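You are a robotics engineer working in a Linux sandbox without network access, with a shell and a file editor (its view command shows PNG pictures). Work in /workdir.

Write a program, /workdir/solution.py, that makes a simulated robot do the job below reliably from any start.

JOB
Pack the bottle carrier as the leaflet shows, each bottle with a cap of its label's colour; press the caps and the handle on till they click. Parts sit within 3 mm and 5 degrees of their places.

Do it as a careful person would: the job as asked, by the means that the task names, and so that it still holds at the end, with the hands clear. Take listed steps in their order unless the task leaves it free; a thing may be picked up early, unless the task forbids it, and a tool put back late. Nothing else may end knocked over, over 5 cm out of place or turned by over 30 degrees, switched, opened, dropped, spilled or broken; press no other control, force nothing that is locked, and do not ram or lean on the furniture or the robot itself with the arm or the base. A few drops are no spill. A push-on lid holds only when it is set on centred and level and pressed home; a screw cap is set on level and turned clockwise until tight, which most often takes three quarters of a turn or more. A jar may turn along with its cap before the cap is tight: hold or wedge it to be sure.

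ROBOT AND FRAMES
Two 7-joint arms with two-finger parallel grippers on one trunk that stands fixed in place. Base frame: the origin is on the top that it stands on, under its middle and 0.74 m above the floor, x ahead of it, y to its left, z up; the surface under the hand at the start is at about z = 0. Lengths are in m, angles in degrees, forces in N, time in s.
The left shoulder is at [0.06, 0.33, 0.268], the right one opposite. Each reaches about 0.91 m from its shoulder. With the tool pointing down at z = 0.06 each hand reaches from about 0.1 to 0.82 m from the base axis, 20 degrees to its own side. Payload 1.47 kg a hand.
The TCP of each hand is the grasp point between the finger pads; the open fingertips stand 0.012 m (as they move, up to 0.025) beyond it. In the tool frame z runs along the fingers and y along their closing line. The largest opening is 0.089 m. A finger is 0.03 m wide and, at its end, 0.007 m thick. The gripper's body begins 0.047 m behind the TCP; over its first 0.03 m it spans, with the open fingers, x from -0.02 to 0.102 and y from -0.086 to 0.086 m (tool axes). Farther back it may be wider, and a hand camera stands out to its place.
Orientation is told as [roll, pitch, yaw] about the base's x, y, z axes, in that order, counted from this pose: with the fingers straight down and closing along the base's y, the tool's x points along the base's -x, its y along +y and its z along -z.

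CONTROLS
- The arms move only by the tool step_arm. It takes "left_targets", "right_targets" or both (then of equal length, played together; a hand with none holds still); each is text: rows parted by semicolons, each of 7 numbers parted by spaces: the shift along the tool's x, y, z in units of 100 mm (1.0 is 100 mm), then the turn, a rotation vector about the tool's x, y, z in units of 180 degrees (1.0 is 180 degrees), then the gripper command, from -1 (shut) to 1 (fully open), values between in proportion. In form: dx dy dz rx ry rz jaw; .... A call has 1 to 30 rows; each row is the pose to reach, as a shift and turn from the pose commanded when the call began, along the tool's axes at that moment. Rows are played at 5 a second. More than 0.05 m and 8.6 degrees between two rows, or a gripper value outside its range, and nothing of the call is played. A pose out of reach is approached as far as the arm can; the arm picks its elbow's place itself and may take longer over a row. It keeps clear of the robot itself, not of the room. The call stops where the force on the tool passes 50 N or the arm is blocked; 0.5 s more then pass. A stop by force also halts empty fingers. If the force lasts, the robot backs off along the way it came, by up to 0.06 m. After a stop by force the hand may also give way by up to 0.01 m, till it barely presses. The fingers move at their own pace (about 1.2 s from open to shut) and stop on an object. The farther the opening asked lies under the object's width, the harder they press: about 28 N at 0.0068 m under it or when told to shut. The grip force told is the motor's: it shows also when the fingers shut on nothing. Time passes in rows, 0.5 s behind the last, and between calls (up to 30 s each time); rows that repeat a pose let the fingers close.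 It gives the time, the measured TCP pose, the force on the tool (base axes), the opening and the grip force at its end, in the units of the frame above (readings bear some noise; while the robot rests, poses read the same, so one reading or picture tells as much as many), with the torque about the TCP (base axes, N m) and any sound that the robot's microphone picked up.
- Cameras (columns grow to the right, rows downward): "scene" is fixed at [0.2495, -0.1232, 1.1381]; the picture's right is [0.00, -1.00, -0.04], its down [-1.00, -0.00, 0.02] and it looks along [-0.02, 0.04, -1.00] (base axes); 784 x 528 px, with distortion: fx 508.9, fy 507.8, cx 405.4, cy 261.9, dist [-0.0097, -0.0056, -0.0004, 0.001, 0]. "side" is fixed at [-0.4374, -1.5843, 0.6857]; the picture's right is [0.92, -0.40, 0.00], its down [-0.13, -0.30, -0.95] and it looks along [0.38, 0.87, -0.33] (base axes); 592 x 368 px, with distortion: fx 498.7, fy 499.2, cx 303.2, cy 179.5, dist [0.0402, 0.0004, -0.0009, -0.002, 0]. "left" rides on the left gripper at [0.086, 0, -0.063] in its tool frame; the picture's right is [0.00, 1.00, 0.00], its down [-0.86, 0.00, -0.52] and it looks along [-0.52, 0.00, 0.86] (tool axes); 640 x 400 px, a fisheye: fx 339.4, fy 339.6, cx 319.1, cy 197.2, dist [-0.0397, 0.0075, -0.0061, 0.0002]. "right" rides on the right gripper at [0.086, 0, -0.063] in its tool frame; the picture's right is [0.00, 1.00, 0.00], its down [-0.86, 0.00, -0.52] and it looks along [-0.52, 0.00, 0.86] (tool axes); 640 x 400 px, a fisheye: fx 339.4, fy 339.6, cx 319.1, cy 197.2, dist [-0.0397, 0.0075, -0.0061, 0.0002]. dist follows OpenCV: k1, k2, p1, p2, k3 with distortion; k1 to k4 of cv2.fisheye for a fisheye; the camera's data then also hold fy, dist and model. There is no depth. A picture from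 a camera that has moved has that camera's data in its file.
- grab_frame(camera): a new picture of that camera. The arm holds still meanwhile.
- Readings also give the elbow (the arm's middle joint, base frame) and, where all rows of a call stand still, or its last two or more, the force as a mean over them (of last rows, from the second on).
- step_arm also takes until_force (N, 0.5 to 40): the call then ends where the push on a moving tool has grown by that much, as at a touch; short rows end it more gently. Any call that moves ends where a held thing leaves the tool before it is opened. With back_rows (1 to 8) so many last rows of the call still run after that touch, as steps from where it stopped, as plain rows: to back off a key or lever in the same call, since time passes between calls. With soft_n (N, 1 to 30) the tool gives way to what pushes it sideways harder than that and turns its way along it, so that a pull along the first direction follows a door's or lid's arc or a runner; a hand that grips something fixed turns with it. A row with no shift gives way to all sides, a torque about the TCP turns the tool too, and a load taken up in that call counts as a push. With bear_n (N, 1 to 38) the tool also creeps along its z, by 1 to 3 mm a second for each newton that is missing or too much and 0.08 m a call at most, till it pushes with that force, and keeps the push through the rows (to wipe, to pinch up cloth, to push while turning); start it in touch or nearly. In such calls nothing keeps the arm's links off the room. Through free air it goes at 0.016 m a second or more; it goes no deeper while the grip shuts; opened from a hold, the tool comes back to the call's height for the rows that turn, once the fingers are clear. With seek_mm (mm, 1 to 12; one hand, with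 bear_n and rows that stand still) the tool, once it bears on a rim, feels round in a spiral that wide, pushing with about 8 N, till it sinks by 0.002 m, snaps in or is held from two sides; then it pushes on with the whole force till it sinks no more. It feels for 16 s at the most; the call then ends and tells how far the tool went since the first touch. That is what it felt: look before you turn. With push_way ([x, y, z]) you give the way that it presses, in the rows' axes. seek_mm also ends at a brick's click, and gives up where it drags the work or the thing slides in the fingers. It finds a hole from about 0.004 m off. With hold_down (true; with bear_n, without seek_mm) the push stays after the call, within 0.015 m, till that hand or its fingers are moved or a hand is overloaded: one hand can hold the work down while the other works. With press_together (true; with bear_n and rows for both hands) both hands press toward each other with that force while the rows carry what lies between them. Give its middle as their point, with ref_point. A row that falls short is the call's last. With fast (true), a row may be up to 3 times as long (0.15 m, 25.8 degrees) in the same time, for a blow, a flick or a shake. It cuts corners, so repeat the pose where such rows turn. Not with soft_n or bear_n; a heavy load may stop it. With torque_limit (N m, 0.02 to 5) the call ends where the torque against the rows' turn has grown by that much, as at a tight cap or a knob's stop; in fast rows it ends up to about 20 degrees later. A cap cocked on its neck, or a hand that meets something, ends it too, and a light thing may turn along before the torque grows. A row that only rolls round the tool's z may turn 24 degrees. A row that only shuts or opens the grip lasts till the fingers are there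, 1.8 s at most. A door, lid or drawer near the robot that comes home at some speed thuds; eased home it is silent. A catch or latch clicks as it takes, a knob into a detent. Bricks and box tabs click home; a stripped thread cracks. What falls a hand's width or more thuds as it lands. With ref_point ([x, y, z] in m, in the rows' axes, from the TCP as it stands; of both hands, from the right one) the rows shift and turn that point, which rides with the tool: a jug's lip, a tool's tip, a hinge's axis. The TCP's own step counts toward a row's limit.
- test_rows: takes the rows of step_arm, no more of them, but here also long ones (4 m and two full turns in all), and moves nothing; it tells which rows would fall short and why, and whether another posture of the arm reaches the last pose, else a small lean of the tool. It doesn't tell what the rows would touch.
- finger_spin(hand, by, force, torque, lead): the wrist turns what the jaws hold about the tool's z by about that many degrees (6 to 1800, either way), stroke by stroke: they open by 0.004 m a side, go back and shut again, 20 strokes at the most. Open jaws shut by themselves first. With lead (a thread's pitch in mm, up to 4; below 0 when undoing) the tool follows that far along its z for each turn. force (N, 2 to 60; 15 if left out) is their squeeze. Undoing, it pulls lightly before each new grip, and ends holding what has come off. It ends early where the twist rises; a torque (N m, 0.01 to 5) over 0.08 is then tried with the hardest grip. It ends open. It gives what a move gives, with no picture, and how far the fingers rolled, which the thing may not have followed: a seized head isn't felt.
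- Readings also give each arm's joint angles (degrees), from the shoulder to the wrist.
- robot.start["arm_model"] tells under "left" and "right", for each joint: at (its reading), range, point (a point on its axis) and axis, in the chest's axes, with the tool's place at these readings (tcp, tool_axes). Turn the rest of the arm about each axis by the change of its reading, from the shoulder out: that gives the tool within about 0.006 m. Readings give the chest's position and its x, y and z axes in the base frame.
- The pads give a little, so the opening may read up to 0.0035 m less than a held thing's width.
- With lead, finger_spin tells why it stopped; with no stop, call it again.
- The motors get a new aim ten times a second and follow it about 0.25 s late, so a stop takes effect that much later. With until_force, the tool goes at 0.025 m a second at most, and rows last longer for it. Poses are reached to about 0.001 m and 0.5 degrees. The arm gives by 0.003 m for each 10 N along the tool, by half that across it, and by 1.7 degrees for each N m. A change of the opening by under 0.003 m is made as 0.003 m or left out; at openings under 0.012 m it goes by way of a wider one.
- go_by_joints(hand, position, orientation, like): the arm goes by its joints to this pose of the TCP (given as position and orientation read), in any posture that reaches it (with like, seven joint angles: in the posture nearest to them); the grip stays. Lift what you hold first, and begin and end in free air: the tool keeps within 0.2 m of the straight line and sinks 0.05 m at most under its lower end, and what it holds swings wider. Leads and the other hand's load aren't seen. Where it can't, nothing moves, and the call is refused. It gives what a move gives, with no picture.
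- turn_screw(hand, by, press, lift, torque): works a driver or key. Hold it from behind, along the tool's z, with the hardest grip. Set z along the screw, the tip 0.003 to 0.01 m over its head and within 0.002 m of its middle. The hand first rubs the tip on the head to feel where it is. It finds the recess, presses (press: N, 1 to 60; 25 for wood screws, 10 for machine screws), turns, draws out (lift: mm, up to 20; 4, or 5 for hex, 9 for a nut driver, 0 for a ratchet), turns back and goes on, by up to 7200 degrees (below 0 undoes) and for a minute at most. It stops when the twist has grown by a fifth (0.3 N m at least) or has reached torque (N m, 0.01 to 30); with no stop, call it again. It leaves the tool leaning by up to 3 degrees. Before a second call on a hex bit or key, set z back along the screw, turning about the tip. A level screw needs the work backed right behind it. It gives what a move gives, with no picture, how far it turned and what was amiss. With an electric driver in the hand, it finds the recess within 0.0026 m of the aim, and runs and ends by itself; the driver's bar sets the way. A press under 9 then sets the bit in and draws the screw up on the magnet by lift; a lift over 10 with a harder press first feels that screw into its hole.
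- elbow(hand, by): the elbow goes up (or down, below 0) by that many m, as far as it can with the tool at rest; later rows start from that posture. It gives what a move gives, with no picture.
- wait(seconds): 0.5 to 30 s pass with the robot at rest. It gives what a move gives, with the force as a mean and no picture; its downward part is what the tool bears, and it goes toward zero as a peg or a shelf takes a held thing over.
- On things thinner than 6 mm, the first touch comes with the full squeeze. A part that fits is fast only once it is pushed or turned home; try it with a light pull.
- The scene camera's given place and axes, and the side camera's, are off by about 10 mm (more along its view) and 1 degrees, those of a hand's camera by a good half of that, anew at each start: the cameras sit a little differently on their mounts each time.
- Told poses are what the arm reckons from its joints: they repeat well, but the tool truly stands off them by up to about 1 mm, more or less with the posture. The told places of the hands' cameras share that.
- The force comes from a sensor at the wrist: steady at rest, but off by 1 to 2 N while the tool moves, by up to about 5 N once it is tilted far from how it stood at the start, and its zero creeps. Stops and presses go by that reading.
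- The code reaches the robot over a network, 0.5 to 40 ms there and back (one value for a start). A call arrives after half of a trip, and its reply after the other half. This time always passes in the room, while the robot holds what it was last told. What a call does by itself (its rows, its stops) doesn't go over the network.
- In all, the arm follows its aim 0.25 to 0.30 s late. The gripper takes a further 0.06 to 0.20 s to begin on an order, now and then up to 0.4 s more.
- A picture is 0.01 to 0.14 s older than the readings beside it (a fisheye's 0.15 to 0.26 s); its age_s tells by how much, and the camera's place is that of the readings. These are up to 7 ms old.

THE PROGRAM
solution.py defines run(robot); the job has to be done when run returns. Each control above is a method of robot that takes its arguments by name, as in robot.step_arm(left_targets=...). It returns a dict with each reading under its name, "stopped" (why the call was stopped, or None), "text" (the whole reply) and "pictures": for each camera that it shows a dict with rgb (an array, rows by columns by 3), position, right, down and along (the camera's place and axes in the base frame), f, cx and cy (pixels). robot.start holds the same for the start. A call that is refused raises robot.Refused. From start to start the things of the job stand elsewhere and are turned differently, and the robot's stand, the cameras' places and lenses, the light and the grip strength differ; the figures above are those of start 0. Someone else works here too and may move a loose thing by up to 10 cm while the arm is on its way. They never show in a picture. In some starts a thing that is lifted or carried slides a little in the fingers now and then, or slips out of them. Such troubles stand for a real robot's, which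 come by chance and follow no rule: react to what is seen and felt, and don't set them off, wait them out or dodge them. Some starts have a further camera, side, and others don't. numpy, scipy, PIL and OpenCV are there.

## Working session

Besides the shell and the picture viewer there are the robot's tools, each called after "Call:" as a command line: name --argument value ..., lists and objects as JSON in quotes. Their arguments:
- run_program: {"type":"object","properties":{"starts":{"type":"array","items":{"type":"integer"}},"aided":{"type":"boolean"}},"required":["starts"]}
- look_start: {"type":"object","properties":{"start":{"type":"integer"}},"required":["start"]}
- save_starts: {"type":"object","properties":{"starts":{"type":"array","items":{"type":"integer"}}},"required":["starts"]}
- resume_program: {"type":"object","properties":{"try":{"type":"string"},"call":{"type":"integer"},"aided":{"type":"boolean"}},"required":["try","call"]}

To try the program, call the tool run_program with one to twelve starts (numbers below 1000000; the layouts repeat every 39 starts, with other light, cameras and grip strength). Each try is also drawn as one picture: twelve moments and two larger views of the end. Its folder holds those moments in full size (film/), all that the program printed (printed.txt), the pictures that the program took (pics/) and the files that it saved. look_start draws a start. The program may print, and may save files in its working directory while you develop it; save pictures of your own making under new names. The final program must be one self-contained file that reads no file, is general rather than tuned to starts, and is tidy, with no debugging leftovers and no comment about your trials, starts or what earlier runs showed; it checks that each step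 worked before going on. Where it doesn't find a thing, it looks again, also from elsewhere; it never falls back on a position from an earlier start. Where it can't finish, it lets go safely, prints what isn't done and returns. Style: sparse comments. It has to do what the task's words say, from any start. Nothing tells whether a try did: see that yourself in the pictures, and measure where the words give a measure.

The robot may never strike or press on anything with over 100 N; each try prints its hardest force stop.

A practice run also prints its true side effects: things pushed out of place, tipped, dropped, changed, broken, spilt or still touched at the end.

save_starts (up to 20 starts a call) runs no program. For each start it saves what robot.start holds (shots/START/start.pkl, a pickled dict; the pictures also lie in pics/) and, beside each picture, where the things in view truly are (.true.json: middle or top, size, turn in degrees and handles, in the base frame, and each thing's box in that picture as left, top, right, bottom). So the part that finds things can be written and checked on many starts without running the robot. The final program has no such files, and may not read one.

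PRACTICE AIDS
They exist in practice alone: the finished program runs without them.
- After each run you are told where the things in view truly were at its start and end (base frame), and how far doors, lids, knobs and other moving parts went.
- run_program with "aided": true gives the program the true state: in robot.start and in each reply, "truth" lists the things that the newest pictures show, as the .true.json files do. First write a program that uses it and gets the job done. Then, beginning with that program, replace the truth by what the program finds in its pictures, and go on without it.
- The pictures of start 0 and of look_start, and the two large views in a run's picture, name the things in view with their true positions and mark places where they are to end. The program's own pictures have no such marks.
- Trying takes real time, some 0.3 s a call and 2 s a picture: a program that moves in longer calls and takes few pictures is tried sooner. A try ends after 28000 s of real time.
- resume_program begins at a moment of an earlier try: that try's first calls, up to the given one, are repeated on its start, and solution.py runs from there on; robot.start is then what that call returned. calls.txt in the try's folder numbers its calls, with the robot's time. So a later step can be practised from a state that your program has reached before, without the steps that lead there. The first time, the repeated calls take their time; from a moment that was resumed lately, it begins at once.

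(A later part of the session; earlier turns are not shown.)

```bash
cd /workdir; head -100 runs/062_start106/log.txt | grep -v peck | cut -c1-170
```

```text
[5 t180 p3] pack short divider
[10 t184 p4] !! short divider: the short divider left the fingers
[10 t184 p4] pack short divider
[11 t185 p4] grip 0 0.0 22.4
[11 t185 p4] !! The short divider fell
[15 t188 p5] see right +sho(328,-82)
[26 t201 p5]    elbow left 0.3 [0.0299, 0.3319, 0.564]
[36 t214 p6] slot ('short', 0.0) True
[36 t214 p6] see left +rac(330,-94) -rac(328,-92)
[40 t224 p7] slot ('short', 0.0) False
[40 t224 p7] see left +rac(330,-94) +sho(335,-87) -rac(330,-94)
[40 t224 p7] go_over ===== short divider left sho(335,-87) direct [  0.49 -53.92   0.07 109.64  -0.  ]
[44 t235 p8] measure short divider [ 3.36  0.74  0.15 -0.02  0.    0.26]
[47 t239 p8] grip 0 0.0049 26.7
[52 t245 p9]    end -0.1
[56 t252 p10] measure carrier [-0.11 -0.28  0.49  0.04  0.01  0.06]
[56 t252 p10] go_to_seat [  0.38 -35.4    0.16  25.85  -0.2 ]
[59 t257 p10]    rim -1.0 at [-9.42  5.26 63.3 ] rot [-0.01  0.04 -0.01] F [-0.16  0.38  1.2 ] M [ 0.02  0.07 -0.01]
[62 t260 p10]    rim 1.0 at [ 8.12  5.32 63.65] rot [-0.01 -0.06 -0.01] F [ 0.51 -0.02  0.8 ] M [ 0.    0.09 -0.02]
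[70 t266 p10]    level 0.0 at [-1.78 -0.48 54.91] rot [-0.01  0.2   0.29] F [ 1.2  0.1 -0. ] M [ 0.04  0.01 -0.02]
[71 t270 p10]    down 1.2 at [-1.21 -0.28  5.04] rot [-0.01  0.2   0.39] F [ 0.43 -0.13  0.2 ] M [0.02 0.05 0.01]
[72 t271 p10] grip 0.013000000000000001 0.0128 0.1
[76 t276 p10] grip 0 0.0 22.6
[79 t285 p10]    height 3.4
[79 t285 p10] pack short divider
[83 t291 p11] go_over ===== short divider left sho(296,-70) direct [  0.48 -62.17   0.07 -61.13   0.  ]
[87 t301 p12] measure short divider [-1.75 -0.   -0.03  0.01 -0.   -0.06]
[90 t305 p12] grip 0 0.0049 26.1
[90 t305 p12] slot ('short', -0.04) False
[93 t311 p12]    heard thud, thud
[93 t311 p12] !! short divider: the left arm stopped in row 16 (left hand): the held thing left the tool; the commanded pose is now the measured one
[93 t311 p12] pack short divider
[94 t312 p12] grip 0 0.0 23.2
[94 t312 p12] !! The short divider fell
[98 t315 p13] see left +sho^^(251,192) ~rcap^(161,215)14
[103 t340 p14] see left ~rcap(155,223)16
[105 t345 p14] go_over ===== short divider left sho^^(252,190) INDIRECT [  0.19 -38.59   0.02 -28.01   0.  ]
[111 t358 p14] grip 0 0.0603 27.5
[115 t372 p14]    elbow left 0.3 [0.055, 0.3841, 0.5608]
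[118 t375 p15] check_load 0.88 [ 33.89 -29.88  19.16  89.79   0.26   0.09] 0.0603
[122 t388 p15] grip 0.075 0.0751 0.0
[123 t390 p15] set_down sho^^(474,540) [ 0.45 21.39  0.22 38.84 -0.11]
[131 t398 p16]    elbow left 0.3 [0.248, 0.401, 0.4868]
[131 t398 p16] go_over ===== short divider left sho^^(474,541) INDIRECT [  0.51  26.08   0.02  33.79 -30.  ]
[137 t411 p16] grip 0 0.06 27.0
[142 t420 p17] check_load 0.91 [ -18.79  -29.96   38.04   29.36 -110.42  110.77] 0.06
[143 t426 p17]    heard thud
[143 t426 p17] !! short divider: the left arm stopped in row 4 (left hand): the held thing left the tool; the commanded pose is now the measured one
[143 t426 p17] pack short divider
[144 t427 p17] grip 0 0.0 22.7
[144 t427 p17] !! The short divider fell
[149 t432 p18] see left +sho(531,563)
[153 t438 p19] go_over ===== short divider left sho(530,563) direct [  0.54  24.29   0.06 -49.56  -0.  ]
[157 t448 p20] measure short divider [-1.23  0.23  0.22  0.01  0.    0.12]
[160 t452 p20] grip 0 0.0049 26.8
[169 t462 p21]    end -0.0
[173 t469 p22] measure carrier [-0.01 -0.36  0.2   0.03 -0.07 -0.19]
[173 t469 p22] go_to_seat [  0.4  -41.62   0.16  32.7   -0.1 ]
[176 t474 p22]    rim -1.0 at [-9.23  6.23 63.33] rot [ 0.27  0.04 -0.09] F [ 0.25 -0.27  1.2 ] M [ 0.07  0.03 -0.01]
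[179 t478 p22]    rim 1.0 at [ 9.47  6.27 63.19] rot [ 0.17 -0.06  0.01] F [0.17 0.23 0.1 ] M [-0.05  0.    0.  ]
[216 t505 p23] measure carrier [-0.39 -0.07  0.32  0.01 -0.07 -0.22]
[231 t516 p24] measure carrier [-0.08  0.7   0.3   0.   -0.07  0.44]
[234 t518 p24]    level 0.0 at [-1.34 -0.42 59.05] rot [-0.13  0.54 -0.32] F [1.69 1.47 4.5 ] M [ 0.06  0.29 -0.11]
[234 t518 p24] !! short divider: the short divider turned in the fingers
[234 t518 p24] pack short divider
[235 t519 p24] grip 0 0.0052 26.1
[244 t528 p25]    end -2.2
[247 t540 p25] grip 0.02 0.02 0.0
[248 t541 p25] set_down sho(498,524) [ 0.51 24.2   0.26  5.8  -0.2 ]
[252 t544 p26] go_over ===== short divider left sho(499,524) direct [ 0.51 24.18  0.06  5.89 -0.  ]
[256 t553 p27] measure short divider [ 2.61  0.28 -0.01 -0.01  0.    0.16]
[259 t557 p27] grip 0 0.0049 26.2
[268 t567 p28]    end 0.2
[272 t574 p29] measure carrier [-0.27 -0.15  0.32  0.04 -0.06 -0.08]
[272 t574 p29] go_to_seat [  0.4  -41.55   0.16  32.94  -0.2 ]
[275 t580 p29]    rim -1.0 at [-9.7   5.85 62.99] rot [-0.04  0.14  0.18] F [-0.14  0.28  1.1 ] M [-0.02 -0.03 -0.  ]
[278 t583 p29]    rim 1.0 at [ 9.02  6.11 63.11] rot [-0.04  0.04  0.18] F [-0.3  -0.05  0.6 ] M [ 0.02 -0.05  0.01]
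[290 t592 p29]    level 0.0 at [-0.75 -0.31 54.71] rot [-0.34 -0.17  0.08] F [ 0.05  0.31 -0.9 ] M [-0.05 -0.06 -0.  ]
[291 t594 p29]    down 1.2 at [-1.11  0.15 30.06] rot [-0.24 -0.17  0.08] F [-0.08 -0.12  1.  ] M [ 0.02 -0.03  0.01]
[292 t597 p29]    wig 1.2 at [-0.99  0.06 30.09] rot [-0.14  0.13 -0.02] F [0.08 0.11 1.3 ] M [-0.   -0.04  0.02]
```

```bash
cd /workdir; (OMP_NUM_THREADS=1 timeout 500 python mock.py 9 10 > o1.txt 2>&1 &) ; OMP_NUM_THREADS=1 timeout 500 python mock.py 33 > o2.txt 2>&1; sleep 20; tail -3 o1.txt o2.txt | cut -c1-200; cat build.sh
```

```text
#!/bin/bash
cd /workdir
if [ "$1" = final ]; then cat src/[a-y]_*.py | grep -v '# dev$' > solution.py; else cat src/[a-z]_*.py > solution.py; fi
if [ -n "$1" ] && [ "$1" != final ]; then echo "STATE = '$(base64 -w0 $1)'" >> solution.py; fi
[ -n "$DROPS" ] && echo "DROPS = $DROPS" >> solution.py
python -m py_compile solution.py && python chk.py; wc -l solution.pytail: option used in invalid context -- 3
```

```bash
cd /workdir; cat src/f_reach.py src/i_survey.py
```

```text
# ---------------------------------------------------------------- room for the arms

FLIP = turn(EX, 180)
SHOULDER = {"left": np.array([0.06, 0.33, 0.268]), "right": np.array([0.06, -0.33, 0.268])}
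OVER = 0.2  # what is carried passes this high
APART = 0.17  # between the middles of the two arms
PITCHES = (0, -10, 10, -20, 20, -30, 30, 40, 50)
OPEN = 0.015  # how much wider than a part the fingers stand
Grip = collections.namedtuple("Grip", "along low width")  # low: how far down a part the fingertips go
GRIP = {"long": Grip([0.039], 0.038, 0.005), "short": Grip([0.025], 0.04, 0.005), "bottle": Grip([0], 0.1045, 0.019),
        "cap": Grip([0, *both(0.007)], 0.008, 0.024), "handle": Grip([0.028, 0.06, -0.06, *both(0.087)], 0.003, 0.024)}
# The tool's pose in the frame of the part: G when it is held, and approach before the fingers close and turn it into line.
Hold = collections.namedtuple("Hold", "cost G width approach")


def fixtures(hand):
    """The robot's mast and the feet of its arms, as that hand meets them."""
    found = [Thing("mast", parts=[Rod(0.053, (0, 0.08), None), Box((-0.12, 0.072), both(0.031), (0.08, 0.1), None)]),
             Thing("pole", T=shift(z=0.1) @ turn(EY, -22), parts=[Rod(0.02, (0, 0.6), None)])]
    for side, p in SHOULDER.items():
        foot = [Rod(0.065, (0, 0.015), None), Rod(0.05, (0, 0.17), None), Box((-0.1, 0), both(0.03), (0, 0.05), None),
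                Rod(0.055 if side == hand else 0.11, (0.17, 0.33), None)]
        found.append(Thing("foot", T=shift(*p[:2]), parts=foot))
    return found


@functools.lru_cache
def hand_shape(gap):
    """The room that a hand takes, with its way back along the tool."""
    end, half = tip(gap) + 0.0024, gap / 2
    spans = [(both(0.015), (s * half, s * (half + wide)), end - back)
             for s in (-1, 1) for wide, back in ((0.007, 0), (0.0135, 0.012))]
    spans += [(both(0.012), both(half + 0.025), end - 0.036), (both(0.008), both(max(half + 0.05, 0.059)), end - 0.046),
              (both(0.025), both(0.05), -0.044), (both(0.038), both(0.05), -0.075),
              ((-0.057, 0), both(0.017), -0.078), ((0.069, 0.108), both(0.018), -0.046),
              ((0, 0.1), both(0.018), -0.07), (both(0.045), both(0.05), -0.14)]
    return [Box(x, y, (z, -0.3), None) for x, y, z in spans]


def holds_for(kind, tipped):
    """The ways to hold a part as it rests; a fallen one so that the hand can tip it back."""
    if not tipped:
        grip = GRIP[kind]
        for (rank, along), pitch in itertools.product(enumerate(grip.along), PITCHES):
            a = np.radians(pitch)
            up = grip.low + 0.008 * np.cos(a) + (0.008 if kind == "bottle" else 0.015) * abs(np.sin(a))
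            G = shift(along, 0, up) @ FLIP @ turn(EY, pitch) @ shift(z=0.008 - tip(grip.width))
            yield Hold(abs(pitch) / 20 + 1.5 * rank, G, grip.width, G)
            if kind == "cap" and abs(pitch) < 35 and not along:
                high = shift(z=0.007) @ G
                for roll in both(20):
                    yield Hold(abs(pitch) / 20 + 2, high, grip.width, shift(z=0.021) @ turn(EX, roll) @ shift(z=-0.021) @ high)
        return
    rest = rests_of(kind)[tipped]
    foot = apply(rest.T, Thing(kind).cloud)[:, 0].min()
    for lean, side in itertools.product((30, 45, 60, 15), (1, -1)):
        a = np.radians(lean)
        ends = shift(foot + rest.low_next + 0.015 * np.cos(a), 0, rest.low + 0.015 * np.sin(a))
        tool = ends @ turn(EZ, 90 - 90 * side) @ FLIP @ turn(EY, -side * lean) @ shift(z=-tip(rest.width))
        upright = 90 - lean if side > 0 else lean - 90
        G = inv(rest.T) @ tool
        cost = lean / 60 + 3 * (upright < -35) + 5 * (abs(upright) > 65)
        yield Hold(cost, G, rest.width, G)
        if kind in HALF and tipped == 2:
            other_end = inv(rest.T) @ turn(EZ, 180) @ tool
            yield Hold(cost, turn(EZ, 180) @ other_end, rest.width, other_end)
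    body, across = (0.074, 0.042) if kind == "bottle" else (-2 * foot, rest.width)
    grips = [(x, 0, across) for x in np.linspace(0.015, body - 0.015, 3)] + [(body / 2, 90, body)] * (kind == "cap")
    for (x, yaw, width), pitch, side in itertools.product(grips, (0, 30, 45), (0, 180)):
        ends = planar(foot + x, 0, yaw + side, rest.low + 0.015 * np.sin(np.radians(pitch)))
        G = inv(rest.T) @ ends @ FLIP @ turn(EY, pitch) @ shift(z=-tip(width))
        yield Hold(8, G, width, G)  # a last resort in a tight corner


def copies(kind, T):
    """The poses in which a thing at T looks the same and has the same side up."""
    poses = [T @ turn(EZ, a) for a in range(0, 360, 15 if kind in ("bottle", "cap") else 180)]
    return [F for F in poses if F[2, :3] @ T[2, :3] > (0.9 if kind in HALF else 0.99)]


def bearing(hand, T):
    """A tool pose as radius, azimuth and height about the shoulder, the wrist's turn and the tool's pitch."""
    d = T[:2, 3] - SHOULDER[hand][:2]
    azimuth, yaw = np.degrees([np.arctan2(d[1], d[0]), np.arctan2(T[0, 1], -T[1, 1])])
    pitch = np.degrees(np.arctan2(T[2, 0], -T[2, 2]))
    return np.array([np.hypot(*d), azimuth, T[2, 3], (yaw - azimuth + 180) % 360 - 180, pitch])


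def at_bearing(hand, r, azimuth, z, wrist=0.0, pitch=0.0):
    return shift(*SHOULDER[hand][:2]) @ turn(EZ, azimuth) @ planar(r, 0, wrist, z) @ FLIP @ turn(EY, pitch)


def limbs(hand, T):
    """About where the wrist and the raised elbow are, from the shoulder."""
    behind = T[:3, 3] - 0.247 * T[:3, 2] - SHOULDER[hand]
    out = unit(behind * (1, 1, 0))
    wrist = behind - 0.076 * unit(out - T[:3, 2] * (out @ T[:3, 2]))
    d = np.linalg.norm(wrist)
    rise = np.arctan2(wrist[2], wrist @ out) + np.arccos(np.clip((d * d - 0.0346) / (0.5954 * d), -1, 1))
    return wrist, 0.298 * (np.cos(rise) * out + np.sin(rise) * EZ)


def bones(hand, T):
    """Points along an arm: five down to the wrist, then five on the hand."""
    wrist, elbow = limbs(hand, T)
    arm = SHOULDER[hand] + [elbow / 2, elbow, (2 * elbow + wrist) / 3, (elbow + 2 * wrist) / 3, wrist]
    return np.r_[arm, apply(T, [(0, 0, -0.24), (0, 0, -0.15), (0, 0, -0.06), (0, 0, 0.03), (0.1, 0, -0.06)])]


def spacing(A, B):
    return np.linalg.norm(A[:, None] - B, axis=-1).min()


def strain(hand, T):
    """How awkward a pose is for an arm: from 0, and infinite out of reach."""
    r, azimuth, _, wrist, _ = bearing(hand, T)
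    span = np.linalg.norm(limbs(hand, T)[0])
    if not 0.108 < span < 0.643 or abs(wrist) > 165 or abs(azimuth) > 135 or r < 0.095:
        return np.inf
    return (0.5 * (wrist / 120) ** 2 + 4 * ramp(abs(wrist), 125, 165) + 1.5 * ramp(span, 0.18, 0.108)
            + 1.5 * ramp(span, 0.59, 0.643) + ramp(abs(azimuth), 90, 135))


def cheapest(options, extra):
    """Yields (cost, option) from the cheapest on; extra gives a further cost that is slow to work out."""
    heap = [(cost, i, False, option) for i, (cost, option) in enumerate(options) if np.isfinite(cost)]
    heapq.heapify(heap)
    while heap:
        cost, i, whole, option = heapq.heappop(heap)
        if whole:
            yield cost, option
        elif np.isfinite(cost := cost + extra(option)):
            heapq.heappush(heap, (cost, i, True, option))


class Room:
    """What one arm has to keep clear of."""

    def __init__(self, hand, things, wall, bumps):
        self.hand, self.wall, self.bumps = hand, wall, bumps
        self.goods = np.concatenate([np.zeros((1, 3))] + [apply(t.T, t.cloud) for t in things])
        self.cloud = np.concatenate([self.goods] + [apply(t.T, t.cloud) for t in fixtures(hand)])

    def free(self, poses, gap, load=None):
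        """The least clearance of the hand and its load over these poses."""
        lo, hi = np.min(poses, 0)[:3, 3], np.max(poses, 0)[:3, 3]
        cloud = self.cloud[((self.cloud > lo - (0.22, 0.22, 0.16)) & (self.cloud < hi + (0.22, 0.22, 0.4))).all(1)]
        least, hand = 0.03, hand_shape(round(gap, 3))
        for T in poses:
            lowest = min(apply(T, box.mid)[2] - np.abs(T[2, :3]) @ box.half for box in hand)
            least = min(least, clearance(hand, T, cloud), lowest + 0.004)
            if load:
                least = min(least, clearance(load.parts, T @ load.T, cloud))
            if abs(T[2, 0]) > 0.7:
                forearm = bones(self.hand, T)[2:6]
                least = min(least, spacing(forearm, self.goods) - 0.07, forearm[:, 2].min() - 0.09)
        return least

    def off_wall(self, T):
        points = bones(self.hand, T)
        sideways = unit(np.cross(EZ, points[4] - SHOULDER[self.hand])) @ self.wall[:3, 1]
        thickness = 0.055 + abs(sideways) * np.r_[0.05, 0.085, 0.11, 0.11, 0.07, np.zeros(5)]
        return (-apply(inv(self.wall), points)[:, 1] - thickness).min()

    def strain(self, T):
        """Adds the nearness of the wall, of the other arm's shoulder and of poses in which the arm was blocked."""
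        off_wall = self.off_wall(T)
        off_shoulder = spacing(bones(self.hand, T)[:, :2], SHOULDER[self.hand][:2] * (1, -1))
        if off_wall < -0.035 or off_shoulder < 0.16:
            return np.inf
        bumps = sum(ramp(far, 0.15, 0.06) * ramp(turned, 50, 20) for far, turned in (apart(T, B) for B in self.bumps))
        return strain(self.hand, T) + 4 * (ramp(off_wall, 0.04, -0.035) + ramp(off_shoulder, 0.26, 0.18) + bumps)

    def visits(self, ways, gap, costs=itertools.repeat(0)):
        """Yields (cost, way) for the straight ways (pose above, pose at the work) that the hand can go."""
        def risk(way):
            straight = np.allclose(unit(way[1][:3, 3] - way[0][:3, 3]), way[1][:3, 2], atol=0.02)
            room = self.free([blend(*way, s) for s in ((1,) if straight else (1, 0.85, 0.7, 0.5, 0.25, 0))], gap)
            return np.inf if room < 0.001 else 4 * ramp(room, 0.006, 0.001) + ramp(room, 0.02, 0.006)

        return cheapest([(cost + max(map(self.strain, way)), way) for way, cost in zip(ways, costs)], risk)


def way_down(T, lift):
    return shift(z=lift) @ T, T


def way_to_take(thing, G):
    """Straight down to a divider or a fallen part, else along the tool; from where the part is lifted clear."""
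    T, lift = thing.T @ G, OVER - apply(thing.T, thing.cloud)[:, 2].min()
    return way_down(T, lift) if thing.tipped or thing.kind in HALF else (T @ shift(z=lift / T[2, 2]), T)


# ---------------------------------------------------------------- looking round

IDLE = ((0.4, 0.36, 0), (0.3, 0.57, 0), (0.2, 0.6, -25))  # radius, height and pitch of an idle hand


def seat_camera(shot):
    """Finds how a hand's camera sits from the outline of the fingers."""
    tried = []
    for offset in [side + z * EZ for z in (0, 0.014, -0.012) for side in [0 * EZ, *0.007 * circle(6)]]:
        shot.mount.T = shift(*offset)
        tried.append((fit([(shot, fingers_in(shot), [])], [shot.mount], (20, 10, 5, 2.5))[0][0], shot.mount.T))
        if tried[-1][0] > 0.75:
            break
    shot.mount.T = max(tried, key=lambda t: t[0])[1]


def viewpoints(point, height):
    """Tool poses from whose camera, at that height, the point is in plain view; each with its pitch."""
    for yaw, pitch in itertools.product(range(0, 360, 20), (0, 20, 35)):
        R = (turn(EZ, yaw) @ FLIP @ turn(EY, pitch))[:3, :3]
        ray = R @ (-0.34, 0, 0.94)
        yield pose(point + ray * (height - point[2]) / ray[2] - R @ LENS[:3, 3], R), pitch


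def colour_order(shot, leaflet):
    """The colours of the leaflet's view from above, left to right; None unless they are plain to see."""
    spots = np.array(list(itertools.product(np.arange(0.04, 0.165, 0.002), np.arange(0.01, 0.09, 0.002), [0])))
    uv = shot.project(apply(leaflet.T, spots))
    across = {colour: spots[shot.inside(uv) & (sample(shot.looks[colour], uv) > 0.6), 0] for colour in COLOURS}
    if min(map(len, across.values())) < 45:
        return None
    order = sorted(COLOURS, key=lambda colour: np.median(across[colour]))
    columns = np.diff([np.median(across[colour]) for colour in order])
    return tuple(order) if np.abs(columns - 0.031).max() < 0.007 else None


class Survey:
    """The two arms and what they know of the table."""

    def __init__(self, robot):
        self.robot, self.world = robot, World()
        self.arms = {hand: Arm(robot, hand) for hand in HANDS}
        self.arms["left"].other, self.arms["right"].other = self.arms["right"], self.arms["left"]
        self.order = self.overview = None
        self.checked = []

    def look(self, arm):
        shot = arm.look()
        self.checked += self.world.see(shot, arm.load)
        for leaflet in self.world.all("leaflet"):
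            self.order = self.order or colour_order(shot, leaflet)
        return shot

    def look_from_above(self):
        picture = self.arms["left"].call("grab_frame", camera="scene")["pictures"]["scene"]
        self.overview = Shot(picture, Guess(np.eye(4), (0,) * 6))
        self.world.see(self.overview)

    def park(self, arm, work=()):
        """Takes an arm aside, well away from these poses of the other one."""
        busy = np.concatenate([bones(arm.other.hand, T) for T in (arm.other.aim, *work)])
        if arm.parked and spacing(bones(arm.hand, arm.aim), busy) > 0.3:
            return
        arm.back_out()
        room, side, spots = self.world.room(arm.hand), np.sign(SHOULDER[arm.hand][1]), []
        arm.untwist(room)
        for (r, z, pitch), azimuth in itertools.product(IDLE, range(-90, 120, 20)):
            T = at_bearing(arm.hand, r, side * azimuth, z, 0, arm.bearing[4] if arm.load else pitch)
            space, off_wall = spacing(bones(arm.hand, T), busy), room.off_wall(T)
            if space > APART + 0.02 and off_wall > 0.025:
                spots.append((abs(azimuth - 70) / 200 + 4 * z + 3 * (ramp(space, 0.35, 0.1) + ramp(off_wall, 0.08, -0.04)), T))
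        for _, T in cheapest(spots, lambda T: 0 if room.free([T], arm.gap, arm.load) > 0.02 else np.inf):
            if apart(T, arm.aim)[0] < 0.01:
                break
            if (path := arm.route(T, room)) and arm.can_play(path):
                arm.travel(path, room)
                break
        else:
            return
        arm.parked = True

    def plan(self, arm, room, T, beyond=()):
        """A route to T from which the arm can go on to the poses beyond, with the other one out of the way; or None."""
        self.park(arm.other, [T, *beyond])
        arm.untwist(room)
        path = arm.route(T, room)
        return path if path and arm.can_play(path + [*beyond]) else None

    def view(self, point, height, hands=HANDS, wrist=None):
        """Takes a hand's camera to where it sees the point; gives the picture, or None."""
        rooms = {hand: self.world.room(hand) for hand in hands}
        options = [(rooms[hand].strain(T) + pitch / 25 + 0.5 * self.arms[hand].parked
                    + (0 if wrist is None else abs(bearing(hand, T)[3] - wrist) / 15), (self.arms[hand], T))
                   for hand in hands for T, pitch in viewpoints(point, height)]
        clear = cheapest(options, lambda o: 0 if rooms[o[0].hand].free([o[1]], o[0].gap, o[0].load) > 0.02 else np.inf)
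        for _, (arm, T) in itertools.islice(clear, 4):
            if path := self.plan(arm, rooms[arm.hand], T):
                arm.travel(path, rooms[arm.hand])
                return self.look(arm)
        return None

    def calibrate(self, arm):
        """Refines how the camera sits, from pictures of the carrier and the fingers taken from several sides."""
        shots = []
        for wrist, height, opening in 2 * ((-100, 0.36, 0.0888), (-30, 0.29, 0.0888), (40, 0.36, 0.03), (110, 0.29, 0.06)):
            carrier, arm.opening = self.need("carrier")[0], opening
            before, self.checked = carrier.T, [t for t in self.checked if t is not carrier]
            shot = self.view(apply(carrier.T, (0, 0, 0.05)), height, [arm.hand], wrist)
            if apart(carrier.T, before)[0] > 0.015:
                shots = []
            if shot and carrier in self.checked:
                shots.append(shot)
            if len(shots) == 4:
                break
        if len(shots) > 1:
            views = [(shot, carrier, self.world.around(shot, but=carrier)) for shot in shots]
            views += [(shot, fingers_in(shot), []) for shot in shots]
            free = [arm.mount, resting(carrier, up=0.0007)]
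            fit(views, free, (12, 7, 4))
            fit(views, free + [shot.error for shot in shots], (3, 2.5))
            carrier.place.T = planar(*carrier.T[:2, 3], yaw_of(carrier.T))

    def search(self, kind, colour, count):
        """Looks all over the table till so many things of a kind are known."""
        def short():
            return len(self.world.supply(kind, colour)) < count

        for rack, wrist in itertools.product(self.world.all("rack"), both(45)):
            if kind in HALF and short():
                self.view(rack.T[:3, 3], 0.33, wrist=wrist)
        if short():
            for arm in self.arms.values():
                self.park(arm)
            self.look_from_above()
        for r, azimuth, hand in itertools.product((0.3, 0.62), (-45, 10, 65, -100), HANDS):
            if short():
                self.view(at_bearing(hand, r, azimuth * np.sign(SHOULDER[hand][1]), 0)[:3, 3], 0.42, [hand])

    def need(self, kind, colour=None):
        self.search(kind, colour, 1)
        if not self.world.supply(kind, colour):
            raise Trouble(f"no {Thing(kind, colour)} was found")
        return self.world.supply(kind, colour)

    def read_leaflet(self):
        for hand, height in itertools.product(HANDS, (0.4, 0.3, 0.48)):
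            if not self.order:
                self.view(apply(self.world.one("leaflet").T, (0.1, 0.05, 0)), height, [hand])
        if not self.order:
            self.world.forget(self.world.one("leaflet"))
            raise Trouble("the leaflet could not be read")
        return self.world.one("leaflet")

    def prepare(self):
        for arm in self.arms.values():
            seat_camera(arm.look())
            self.look(arm)
        self.look_from_above()
        for arm in self.arms.values():
            self.park(arm)
        self.look_from_above()
        self.need("leaflet")
        for arm in self.arms.values():
            self.calibrate(arm)
            for thing in list(self.world.things):
                nearest = min(HANDS, key=lambda hand: bearing(hand, thing.T)[0])
                if nearest == arm.hand and thing not in self.checked and thing.kind != "leaflet":
                    self.view(thing.T[:3, 3], 0.42)
        leaflet = self.read_leaflet()
        carrier = self.need("carrier")[0]
        carrier.place.T = max(copies("carrier", carrier.T), key=lambda T: T[:3, 0] @ leaflet.T[:3, 0])
```

```bash
cd /workdir; for f in o1.txt o2.txt; do tail -n 3 $f | cut -c1-200; done; ./build.sh final; python chk.py all | tail -n 20; awk 'length>130' solution.py | wc -l; grep -n "dbg\|self.note\|# dev" solution.py | head
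```

```text
 9 ok rows 2607 wall 0.035 apart 0.22 89s r30 l0 l0 l0 l-10 l0 l0 l0 l0 l0 r-10 r-10 r-30 r0 r0 r0
10 ok rows 2932 wall 0.014 apart 0.17 106s l30 l30* r-0 l30* r-0 r0 r-10 r0 r10 r0 r10 r0 l20 l10 r20 r10 r10 r10
33 FAIL handle: the handle cannot be brought to its seat rows 2615 wall -0.007 apart 0.19 92s l30 l-20 l0 l-20 l-30 l-10 l-20 l0 l-10 l-20 l-30 l-10 l-20 l0 l-10 l30
unused U in surface
unused across in divider_shape
unused across in holds_for
unused lean in route
unused uv in colour_order
unused on_top in free_spots
unused cloud in free_spots
unused low in ways_to_spots
unused wanted in make_room
unused seat in clear_seat
unused wide in slot_in
2265 solution.py
unused U in surface
unused across in divider_shape
unused across in holds_for
unused lean in route
unused uv in colour_order
unused on_top in free_spots
unused cloud in free_spots
unused low in ways_to_spots
unused wanted in make_room
unused seat in clear_seat
unused wide in slot_in
never used: ['__class__', '__classdict__', '__str__', 'run']
0
```

```bash
cd /workdir; cat src/g_arm.py; cat mock.py; cat o2.txt | cut -c1-200 | tail -n 15
```

```text
# ---------------------------------------------------------------- moving an arm

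DETOURS = ((0.7, 0.25), (0.7, 0.3), (0.5, 0.25), (0.6, 0.33), (0.4, 0.25), (0.45, 0.4), (0.3, 0.25), (0.3, 0.42),
           (0.3, 0.54), (0.2, 0.6))  # greatest radius and least height of a swing round the shoulder


def straight(A, B, step=0.04):
    far, turned = apart(A, B)
    n = int(max(1, np.ceil(far / step), np.ceil(turned / 7.5)))
    return [blend(A, B, (i + 1) / n) for i in range(n)]


class Trouble(Exception):
    """A step did not go as planned."""


class Blocked(Trouble):
    """An arm ran against something."""

    def __init__(self, text, hand, where):
        super().__init__(text)
        self.hand, self.where = hand, where


class Arm:
    def __init__(self, robot, hand):
        self.robot, self.hand, self.reply = robot, hand, robot.start
        self.aim, self.opening = self.pose, self.gap
        self.mount = Guess(np.eye(4), (0.004, 0.004, 0.009, 0.5, 0.5, 0.5))
        self.load = self.sighting = self.way = self.other = None
        self.parked = False
        self.snaps = self.failures = 0
        self.sense = np.sign(np.array(robot.start["arm_model"][hand]["axis"])[:, 2])

    @property
    def pose(self):
        return read_pose(self.reply, self.hand)

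    @property
    def gap(self):
        return self.reply[self.hand + "_finger_gap"]

    @property
    def joints(self):
        return np.array(self.reply[self.hand + "_joint angles"])

    @property
    def wrench(self):
        return np.r_[self.reply[self.hand + "_wrist_force"], self.reply[self.hand + "_wrist_torque"]]

    @property
    def bearing(self):
        """Where the tool is aimed, with the wrist's turn counted on the side that its joint is on."""
        b = bearing(self.hand, self.aim)
        b[3] += 360 * np.round((self.sense[6] * self.joints[6] - b[3]) / 360)
        return b

    def call(self, control, **arguments):
        try:
            return getattr(self.robot, control)(**arguments)
        except self.robot.Refused as refusal:
            raise Trouble(f"{control} was refused: {refusal}")

    def rows(self, path):
        jaw = np.clip(self.opening / 0.0444 - 1, -1, 1)
        moves = [to_vec(inv(self.aim) @ T) for T in path]
        for last, v in zip(moves, moves[1:]):
            if np.linalg.norm(v[3:] - last[3:]) > np.pi:  # past half a turn, keep turning the same way
                v[3:] -= 2 * np.pi * unit(v[3:])
        text = "; ".join(" ".join(f"{x:.5f}" for x in (*v[:3] * 10, *v[3:] / np.pi, jaw)) for v in moves)
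        return {self.hand + "_targets": text}

    def play(self, path, **options):
        """Runs along the poses; tells whether a touch ended it."""
        self.parked = False
        for first in range(0, len(path), 30):
            part = path[first:first + 30]
            self.reply = self.call("step_arm", **self.rows(part), **options)
            self.snaps += any(sound in str(self.reply.get("heard")) for sound in ("snap", "click"))
            stopped = self.reply["stopped"]
            if stopped and "row's line" in stopped:
                ends = [self.aim] + part
                line = [blend(A, B, s) for A, B in zip(ends, ends[1:]) for s in np.linspace(0, 1, 81)]
                self.aim = min(line, key=lambda T, p=self.pose[:3, 3]: np.linalg.norm(T[:3, 3] - p))
                return True
            if stopped:
                self.aim, text = self.pose, f"the {self.hand} arm {stopped}"
                raise Blocked(text, self.hand, self.aim) if "blocked" in stopped else Trouble(text)
            self.aim = part[-1]
        return False

    def line(self, T, step=0.04, **options):
        return self.play(straight(self.aim, T, step), **options)

    def arrive(self):
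        """In free air the hand has to be where it is aimed."""
        wanted = self.aim
        for _ in range(2):
            far, turned = apart(self.pose, wanted)
            if far < 0.003 and turned < 1.5:
                return
            self.aim = self.pose
            self.line(wanted)
        if apart(self.pose, wanted)[0] > 0.003 or apart(self.pose, wanted)[1] > 1.5:
            self.aim = self.pose
            raise Trouble(f"the {self.hand} hand fell short")

    def move(self, T):
        self.line(T)
        self.arrive()

    def feel(self, T, force, step=0.04):
        """Turns to T where it is, then goes there gently; tells whether it touched on the way."""
        turned = pose(self.aim[:3, 3], T[:3, :3])
        if apart(self.aim, turned)[1] > 0.3:
            self.line(turned)
        self.aim = turned
        return self.line(T, step, until_force=force)

    def land(self, T, force, step, expected):
        """Feels down toward T. The force on a moving tool is noisy, so a touch above the expected height is felt again."""
        for _ in range(8):
            before = self.pose[2, 3]
            if not self.feel(T, force, step):
                return False
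            if self.pose[2, 3] < expected or self.pose[2, 3] > before - 0.0008:
                break
        return True

    def lower(self, T):
        if self.feel(T, 6):
            raise Trouble(f"the {self.hand} hand met something on its way down")
        self.arrive()

    def grip(self, opening):
        self.opening = opening
        self.play([self.aim])

    def look(self):
        self.reply = self.call("wait", seconds=0.5)  # a picture is older than its readings
        picture = self.call("grab_frame", camera=self.hand)["pictures"][self.hand]
        self.shot = Shot(picture, self.mount, self.hand, self.pose, self.gap)
        return self.shot

    def preview(self, T):
        """The camera as it would stand with the tool at T."""
        shot = copy.copy(self.shot)
        shot.base, shot.gap, shot.error = T, self.gap, Guess(np.eye(4), (0,) * 6)
        return shot

    def holds(self, width):
        return max(width - 0.004, 0.002) < self.gap < width + 0.004

    def off_other(self, path):
        """How far the arm stays from the other one."""
        return spacing(np.concatenate([bones(self.hand, T) for T in path]), bones(self.other.hand, self.other.aim))

    def can_play(self, path):
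        if self.off_other(path[-2:]) < APART:
            return False
        keep = np.unique(np.linspace(len(path) - 1, 0, min(len(path), 30)).round().astype(int))
        return "fall short" not in self.call("test_rows", **self.rows([path[i] for i in keep]))["text"]

    def route(self, T, room):
        """Poses that lead round the shoulder to T, clear of everything; None if there is no such way."""
        a, b = self.bearing, bearing(self.hand, T)
        plans = [[a, b]] if min(a[0], b[0]) > 0.26 or np.abs(a - b)[[1, 3]].max() < 15 else []
        pairs = sorted(itertools.product(DETOURS, repeat=2), key=lambda pair: pair[0] != pair[1])
        for pair, lean in itertools.product(pairs, (1, 0)):
            via = [(min(max(p[0], 0.28), far), p[1], max(min(a[2], b[2]), high), p[3], lean * p[4])
                   for p, (far, high) in zip((a, b), pair)]
            plans.append([a, *np.array(via), b])
        ends = room.free([self.aim, T], self.gap, self.load)
        margin, gap = min(0.015, ends - 0.2 * abs(ends)), min(APART, 0.95 * self.off_other([self.aim]))
        ample = min(0.04, room.off_wall(self.aim), room.off_wall(T)) - 0.01
        least, best = min(ample, 0), None

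        def clear(path):
            between = path[4:-4] if margin < 0 else []  # a tight start or end does not excuse the rest
            return all(room.free(part, self.gap, self.load) >= need for part, need in ((path, margin), (between, 0)) if part)

        for knots in plans:
            path = straight(self.aim, at_bearing(self.hand, *a))
            for p, q in zip(knots, knots[1:]):
                d = np.abs(q - p)
                length = np.linalg.norm([d[0], np.radians(d[1]) * max(p[0], q[0]), d[2]])
                n = int(np.ceil(max(length / 0.04, np.hypot((q - p)[[1, 3]].sum(), d[4]) / 7.5, d[3] / 12)))
                path += [at_bearing(self.hand, *(p + (q - p) * (i + 1) / n)) for i in range(n)]
            path += straight(path[-1], T)
            spans = [np.linalg.norm(limbs(self.hand, P)[0]) for P in path]
            if max(spans) > max(0.643, spans[0]) or self.off_other(path) < gap:
                continue
            if (off_wall := min(map(room.off_wall, path))) >= least and clear(path):
                if off_wall >= ample:
                    return path
                least, best = off_wall + 0.005, path
        return best

    def travel(self, path, room):
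        """Follows a route. The elbow drifts sideways in a swing, so it is raised again, more often near the wall."""
        swing = 15 if min(map(room.off_wall, path)) < 0.12 else 50
        start, passed = self.bearing[1], [self.aim] + path
        for _, leg in itertools.groupby(path, lambda T: abs(bearing(self.hand, T)[1] - start) // swing):
            try:
                self.play(list(leg))
            except Blocked:
                here = min(range(len(passed)), key=lambda i: np.dot(apart(passed[i], self.aim), (1, 0.005)))
                back = passed[max(here - 5, 0):max(here, 1)][::-1]
                self.play(straight(self.aim, back[0]) + back[1:])
                raise
            if np.linalg.norm(self.reply[self.hand + "_elbow"] - bones(self.hand, self.aim)[1]) > 0.04 + 0.001 * swing:
                self.reply = self.call("elbow", hand=self.hand, by=0.3)
        self.arrive()

    def untwist(self, room):
        """Passing a straight shoulder or wrist can leave the arm in a mirrored posture with little range; undoes that."""
        if np.abs(self.joints[[2, 4]]).max() < 95:
            return

        def cost(azimuth):
            T = at_bearing(self.hand, 0.36, azimuth, 0.42)
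            tight = ramp(room.off_wall(T), 0.15, -0.05) + ramp(self.off_other([T]), 0.3, 0.1)
            return tight + abs(azimuth - self.bearing[1]) / 200

        self.line(shift(z=max(0.38 - self.aim[2, 3], 0)) @ self.aim)
        for azimuth in sorted(range(-90, 91, 15), key=cost)[:3]:
            T, like = at_bearing(self.hand, 0.36, azimuth, 0.42), [float(self.sense[0] * azimuth), -25, 0, 110, 0, 80, 0]
            try:
                self.reply = self.call("go_by_joints", hand=self.hand, position=T[:3, 3].tolist(),
                                       orientation=angles_of(T), like=like)
            except Trouble:  # with a load there may be no way; the arm then works on as it is
                say("refused", azimuth)  # dev
                continue
            self.aim = T
            return self.arrive()

    def back_out(self):
        """Leaves the work by the way it came."""
        if self.way:
            (top, low), self.way = self.way, None
            rise = top[2, 3] - self.aim[2, 3]
            if rise > 0.002:
                self.move(shift(*(top - low)[:3, 3] * rise / (top - low)[2, 3]) @ self.aim)
from dev import *
import dev, types
LAY=pickle.load(open('/workdir/lay.pkl','rb'))
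class Refused(Exception): pass
def mock_job(k, verbose=False, jitter=None):
    st=pickle.load(open(f'/workdir/shots/{k}/start.pkl','rb'))
    rb=types.SimpleNamespace(start=st,Refused=Refused)
    j=Job(rb); w=j.world; j.order=COLOURS; j.stats=dict(rows=0,parks=0,wall=9,apart=9)
    for kind,c,T in LAY[k]:
        if jitter is not None and kind=='carrier': T=shift(*jitter)@T
        if kind=='short': continue
        if kind=='long':
            sh=[U for q,_,U in LAY[k] if q=='short'][0]; T=planar(*T[:2,3],yaw_of(T))
            if apply(inv(T),sh[:3,3])[1]>0: T=T@turn(EZ,180)
            kind,T='rack',T@shift(y=-0.04)
        t=w.model(kind,c).at(T); t.merit=1; w.things.append(t)
        if kind=='leaflet':
            wall=T@inv(LEAN)@shift(y=0.22); ahead=-apply(inv(wall),list(SHOULDER.values()))[:,1].max(); w.wall=wall@shift(y=max(0,0.16-ahead))
    for a in j.arms.values(): a.shot=Shot(st['pictures'][a.hand],a.mount,a.hand,a.pose,a.gap); a.job=j; a.reply=dict(a.reply)
    return j
def play(self,path,**o):
    self.parked=False; j=self.job; j.stats['rows']+=len(path)+3; b=self.bearing[3]
    for T in path:
        n=bearing(self.hand,T)[3]; b=n+360*round((b-n)/360)
    j.stats['apart']=min(j.stats['apart'],self.off_other(path)); j.stats['wall']=min(j.stats['wall'],min(Room.off_wall(types.SimpleNamespace(hand=self.hand,wall=j.world.wall),T) for T in path))
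    T=self.aim=path[-1]; r=self.reply; h=self.hand
    r[h+'_position']=T[:3,3]; r[h+'_orientation']=Rotation.from_matrix(T[:3,:3]@DOWN).as_euler('xyz',degrees=True)
    r[h+'_joint angles']=[0]*6+[b*self.sense[6]]; r[h+'_elbow']=bones(h,T)[1]; r[h+'_finger_gap']=self.opening or getattr(self,'want',None) or 0
    return False
Arm.play=play
Arm.call=lambda self,c,**k: dict(self.reply,text='')
def look(self): self.job.checked+=self.job.world.things; return self.preview(self.aim)
Arm.look=look
Survey.look=lambda self,arm: arm.look()
def lfa(self): self.overview=Shot(self.robot.start['pictures']['scene'],Guess(np.eye(4),(0,)*6))
Survey.look_from_above=lfa
World.follow=lambda *a: True
World.see=lambda *a: []
dev.measure=lambda shot,thing,*a: thing.T
dev.sight_end=lambda *a: None
dev.seat_camera=lambda s: None
dev.fit=lambda *a: None
Hands.check_load=lambda *a: None
Job.slot_in=lambda self,arm,seat: arm.line(shift(z=LET_GO[arm.load.kind])@seat@inv(arm.load.T))
Job.push_in=lambda self,arm,seat,n: arm.line(seat@inv(arm.load.T))
Job.press_home=lambda self,arm,step: self.press(arm,apply(step.T,({'long': 0.012, 'short': 0.025}.get(step.kind, 0), 0, HEIGHT[step.kind])),8) is not None
_take=Job.take
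def take(self,step,aside=False):
    r,d=_take(self,step,aside); self.log.append(f"{r.hand[0]}{bearing(r.hand,r.aim)[4]:.0f}"+'*'*(not d)); return r,d
Job.take=take
_go=Job.go_over
def go_over(self,step,aside):
    r=_go(self,step,aside); r[0].want=r[2].width; return r
Job.go_over=go_over
_lg=Job.let_go
def let_go(self,arm,*x):
    _lg(self,arm,*x)
    for a in self.arms.values(): a.want=None
Job.let_go=let_go
def one(k,jitter=None):
    j=mock_job(k,jitter=jitter); j.log=[]; t0=time.time(); msg='ok'
    try:
        j.prepare()
        for step in steps_for(COLOURS):
            msg=str(step); j.try_step(step,0)
        for a in j.arms.values(): j.park(a)
        msg='ok'
    except Trouble as t: msg='FAIL '+msg+': '+str(t)
    return j,f"{k:2d} {msg} rows {j.stats['rows']} wall {j.stats['wall']:.3f} apart {j.stats['apart']:.2f} {time.time()-t0:.0f}s "+' '.join(j.log)
def two(k): return one(k)[1]
def from_state(run,n):
    st=pickle.load(open(rundir(run)+f'/state{n}.pkl','rb')); j=mock_job(int(run.split('.')[1])%39); w=j.world; j.log=[]
    w.slots,w.wall,w.due=st['slots'],st['wall'],st['due']; w.packed+=[Thing(k,c,T) for k,c,T,_ in st['packed']]; w.things=[w.model(k,c).at(T) for k,c,T,_ in st['things']]
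    for h,a in j.arms.items():
        d=st['arms'][h]; a.reply=dict(d['reply']); a.aim,a.opening,a.parked=d['aim'],d['opening'],d['parked']
    j.look_from_above(); return j
if __name__=='__main__':
    from multiprocessing import Pool
    ks=[int(a) for a in sys.argv[1:]] or range(39)
    for r in Pool(2).imap(two,ks): print(r,flush=True)
33 FAIL handle: the handle cannot be brought to its seat rows 2615 wall -0.007 apart 0.19 92s l30 l-20 l0 l-20 l-30 l-10 l-20 l0 l-10 l-20 l-30 l-10 l-20 l0 l-10 l30
```

```bash
cd /workdir; diff src_053/g_arm.py src/g_arm.py; diff src_053/j_hands.py src/j_hands.py | head -80; ls -la src_0*/g_arm.py mock.out; grep "^33\|^17\|^10 " mock.out | cut -c1-200
```

```text
178a179,183
> 
>         def clear(path):
>             between = path[4:-4] if margin < 0 else []  # a tight start or end does not excuse the rest
>             return all(room.free(part, self.gap, self.load) >= need for part, need in ((path, margin), (between, 0)) if part)
> 
190c195
<             if (off_wall := min(map(room.off_wall, path))) >= least and room.free(path, self.gap, self.load) >= margin:
---
>             if (off_wall := min(map(room.off_wall, path))) >= least and clear(path):
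35a36,47
>     def seat_cost(self, room, step, G):
>         """How awkward it is to bring a part that is held so to its seat."""
>         if abs(G[0, 3]) > 0.07:  # held by its very end, a part cannot be aimed well
>             return np.inf
>         return next(self.ways_to_seat(room, step.kind, self.world.one("carrier").T @ step.T, G), (np.inf,))[0]
> 
>     def hand_for_seat(self, step, but=None):
>         """The hand that gets to this step's seat most easily, with that one thing gone; None if neither does."""
>         rooms = [self.world.room(hand, but) for hand in HANDS]
>         options = [(hold.cost, (room, step, hold.G)) for room in rooms for hold in holds_for(step.kind, 0)]
>         return next((option[0].hand for _, option in cheapest(options, lambda option: self.seat_cost(*option))), None)
> 
38c50
<         kind, seat, ways = step.kind, self.world.one("carrier").T @ step.T, {}
---
>         kind, ways = step.kind, {}
43,46c55
<             G = list(holds_for(kind, 0))[i].G
<             if abs(G[0, 3]) > 0.07:  # held by its very end, a part cannot be aimed well
<                 return np.inf
<             return next(self.ways_to_seat(room(hand), kind, seat, G), (np.inf,))[0]
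---
>             return self.seat_cost(room(hand), step, list(holds_for(kind, 0))[i].G)
56a66,68
>             if first and thing.tipped:  # a hold that cannot tip the part back only takes it elsewhere
>                 righting = self.ways_to_spots(room(hand, thing), kind, hold.G, hold.width, thing.tipped - 1, hand)
>                 onward = 0 if next(righting, None) else 10
172,173c184,185
<     def free_spots(self, room, size):
<         """Yields (cost, spot) for places on the table with room for a part of that size."""
---
>     def free_spots(self, room, size, taker):
>         """Gives (cost, spot) for places on the table with room for a part of that size, which the taker should reach too."""
179c191,192
<         costs = 4 * ramp(space, 0.1, 0.02) + 2 * np.linalg.norm(spots - (0.45, 0, 0), axis=1)
---
>         reach = np.max([np.linalg.norm((spots - SHOULDER[hand])[:, :2], axis=1) for hand in (room.hand, taker)], 0)
>         costs = 4 * ramp(space, 0.1, 0.02) + 2 * np.linalg.norm(spots - (0.45, 0, 0), axis=1) + 5 * ramp(reach, 0.62, 0.85)
182,184c195,204
<     def set_down(self, arm):
<         """Sets the load on a free spot; one that had fallen a quarter turn nearer to standing, if the hand can."""
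<         world, load, room = self.world, arm.load, self.world.room(arm.hand)
---
>     def ways_to_spots(self, room, kind, G, width, tipped, taker):
>         """Yields (cost, way) for setting a part that is held so on the table, tipped by so many quarter turns."""
>         spots = self.free_spots(room, np.ptp(Thing(kind).cloud, axis=0).max(), taker)
>         low = min((rests_of(kind)[tipped].T @ turn(EZ, a) @ G for a in (0, 180)), key=lambda T: T[2, 2])
>         ways = [way_down(planar(x, y, yaw) @ low, OVER) for _, (x, y, _) in spots for yaw in range(0, 360, 30)]
>         return room.visits(ways, width + OPEN, [cost for cost, _ in spots for _ in range(12)])
> 
>     def go_over_spot(self, arm, taker):
>         """Takes the load over a free spot; one that had fallen a quarter turn nearer to standing, if the hand can."""
>         load, room = arm.load, self.world.room(arm.hand)
188c208
<             holds = list(holds_for(part.kind, part.tipped))[:20]
---
>             holds = [hold for hold in holds_for(part.kind, part.tipped) if hold.cost < 3]
193,196c213
<             rest = rests_of(load.kind)[tipped].T
<             spots = self.free_spots(room, np.ptp(load.cloud, axis=0).max())
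<             ways = [way_down(planar(x, y, yaw) @ rest @ inv(load.T), OVER) for _, (x, y, _) in spots for yaw in range(0, 360, 30)]
<             visits = room.visits(ways, load.width + OPEN, [cost for cost, _ in spots for _ in range(12)])
---
>             visits = self.ways_to_spots(room, load.kind, inv(load.T), load.width, tipped, taker)
200,208c217
<                     self.check_load(arm, arm.look())
<                     spot, arm.way = way[1] @ load.T, way
<                     low = spot @ inv(arm.load.T)
<                     for height, step in ((0.012, 0.04), (-0.004, 0.002)):
<                         if arm.land(shift(z=height) @ low, 3, step, low[2, 3] + 0.002):
<                             break
<                     self.check_grip(arm)
<                     world.leave(load, spot)
<                     return self.let_go(arm, OPEN)
---
>                     return way
210a220,240
>     def set_down(self, arm, taker=None):
>         """Sets the load on a spot that the hand's camera shows to be free."""
-rw-r--r-- 1 agent agent  3929 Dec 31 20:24 mock.out
-rw-r--r-- 1 agent agent  8262 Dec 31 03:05 src_031/g_arm.py
-rw-r--r-- 1 agent agent  9488 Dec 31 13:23 src_044/g_arm.py
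-rw-r--r-- 1 agent agent 10356 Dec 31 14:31 src_046/g_arm.py
-rw-r--r-- 1 agent agent 10323 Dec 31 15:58 src_048/g_arm.py
-rw-r--r-- 1 agent agent 10749 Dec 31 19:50 src_053/g_arm.py
-rw-r--r-- 1 agent agent 10971 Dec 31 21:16 src_060/g_arm.py
10 ok rows 2932 wall 0.014 apart 0.17 68s l30 l30* r-0 l30* r-0 r0 r-10 r0 r10 r0 r10 r0 l20 l10 r20 r10 r10 r10
17 ok rows 2364 wall 0.031 apart 0.19 78s r30 r0 r0 r0 r-20 r0 r10 r0 r30 r0 r10 r0 r0 r0 r0 r0
33 ok rows 2810 wall -0.007 apart 0.19 91s l30 l-20 l0 l-20 l-30 l-10 l-20 l0 l-10 l-20 l-30 l-10 l-20 l0 l-10 l30
```

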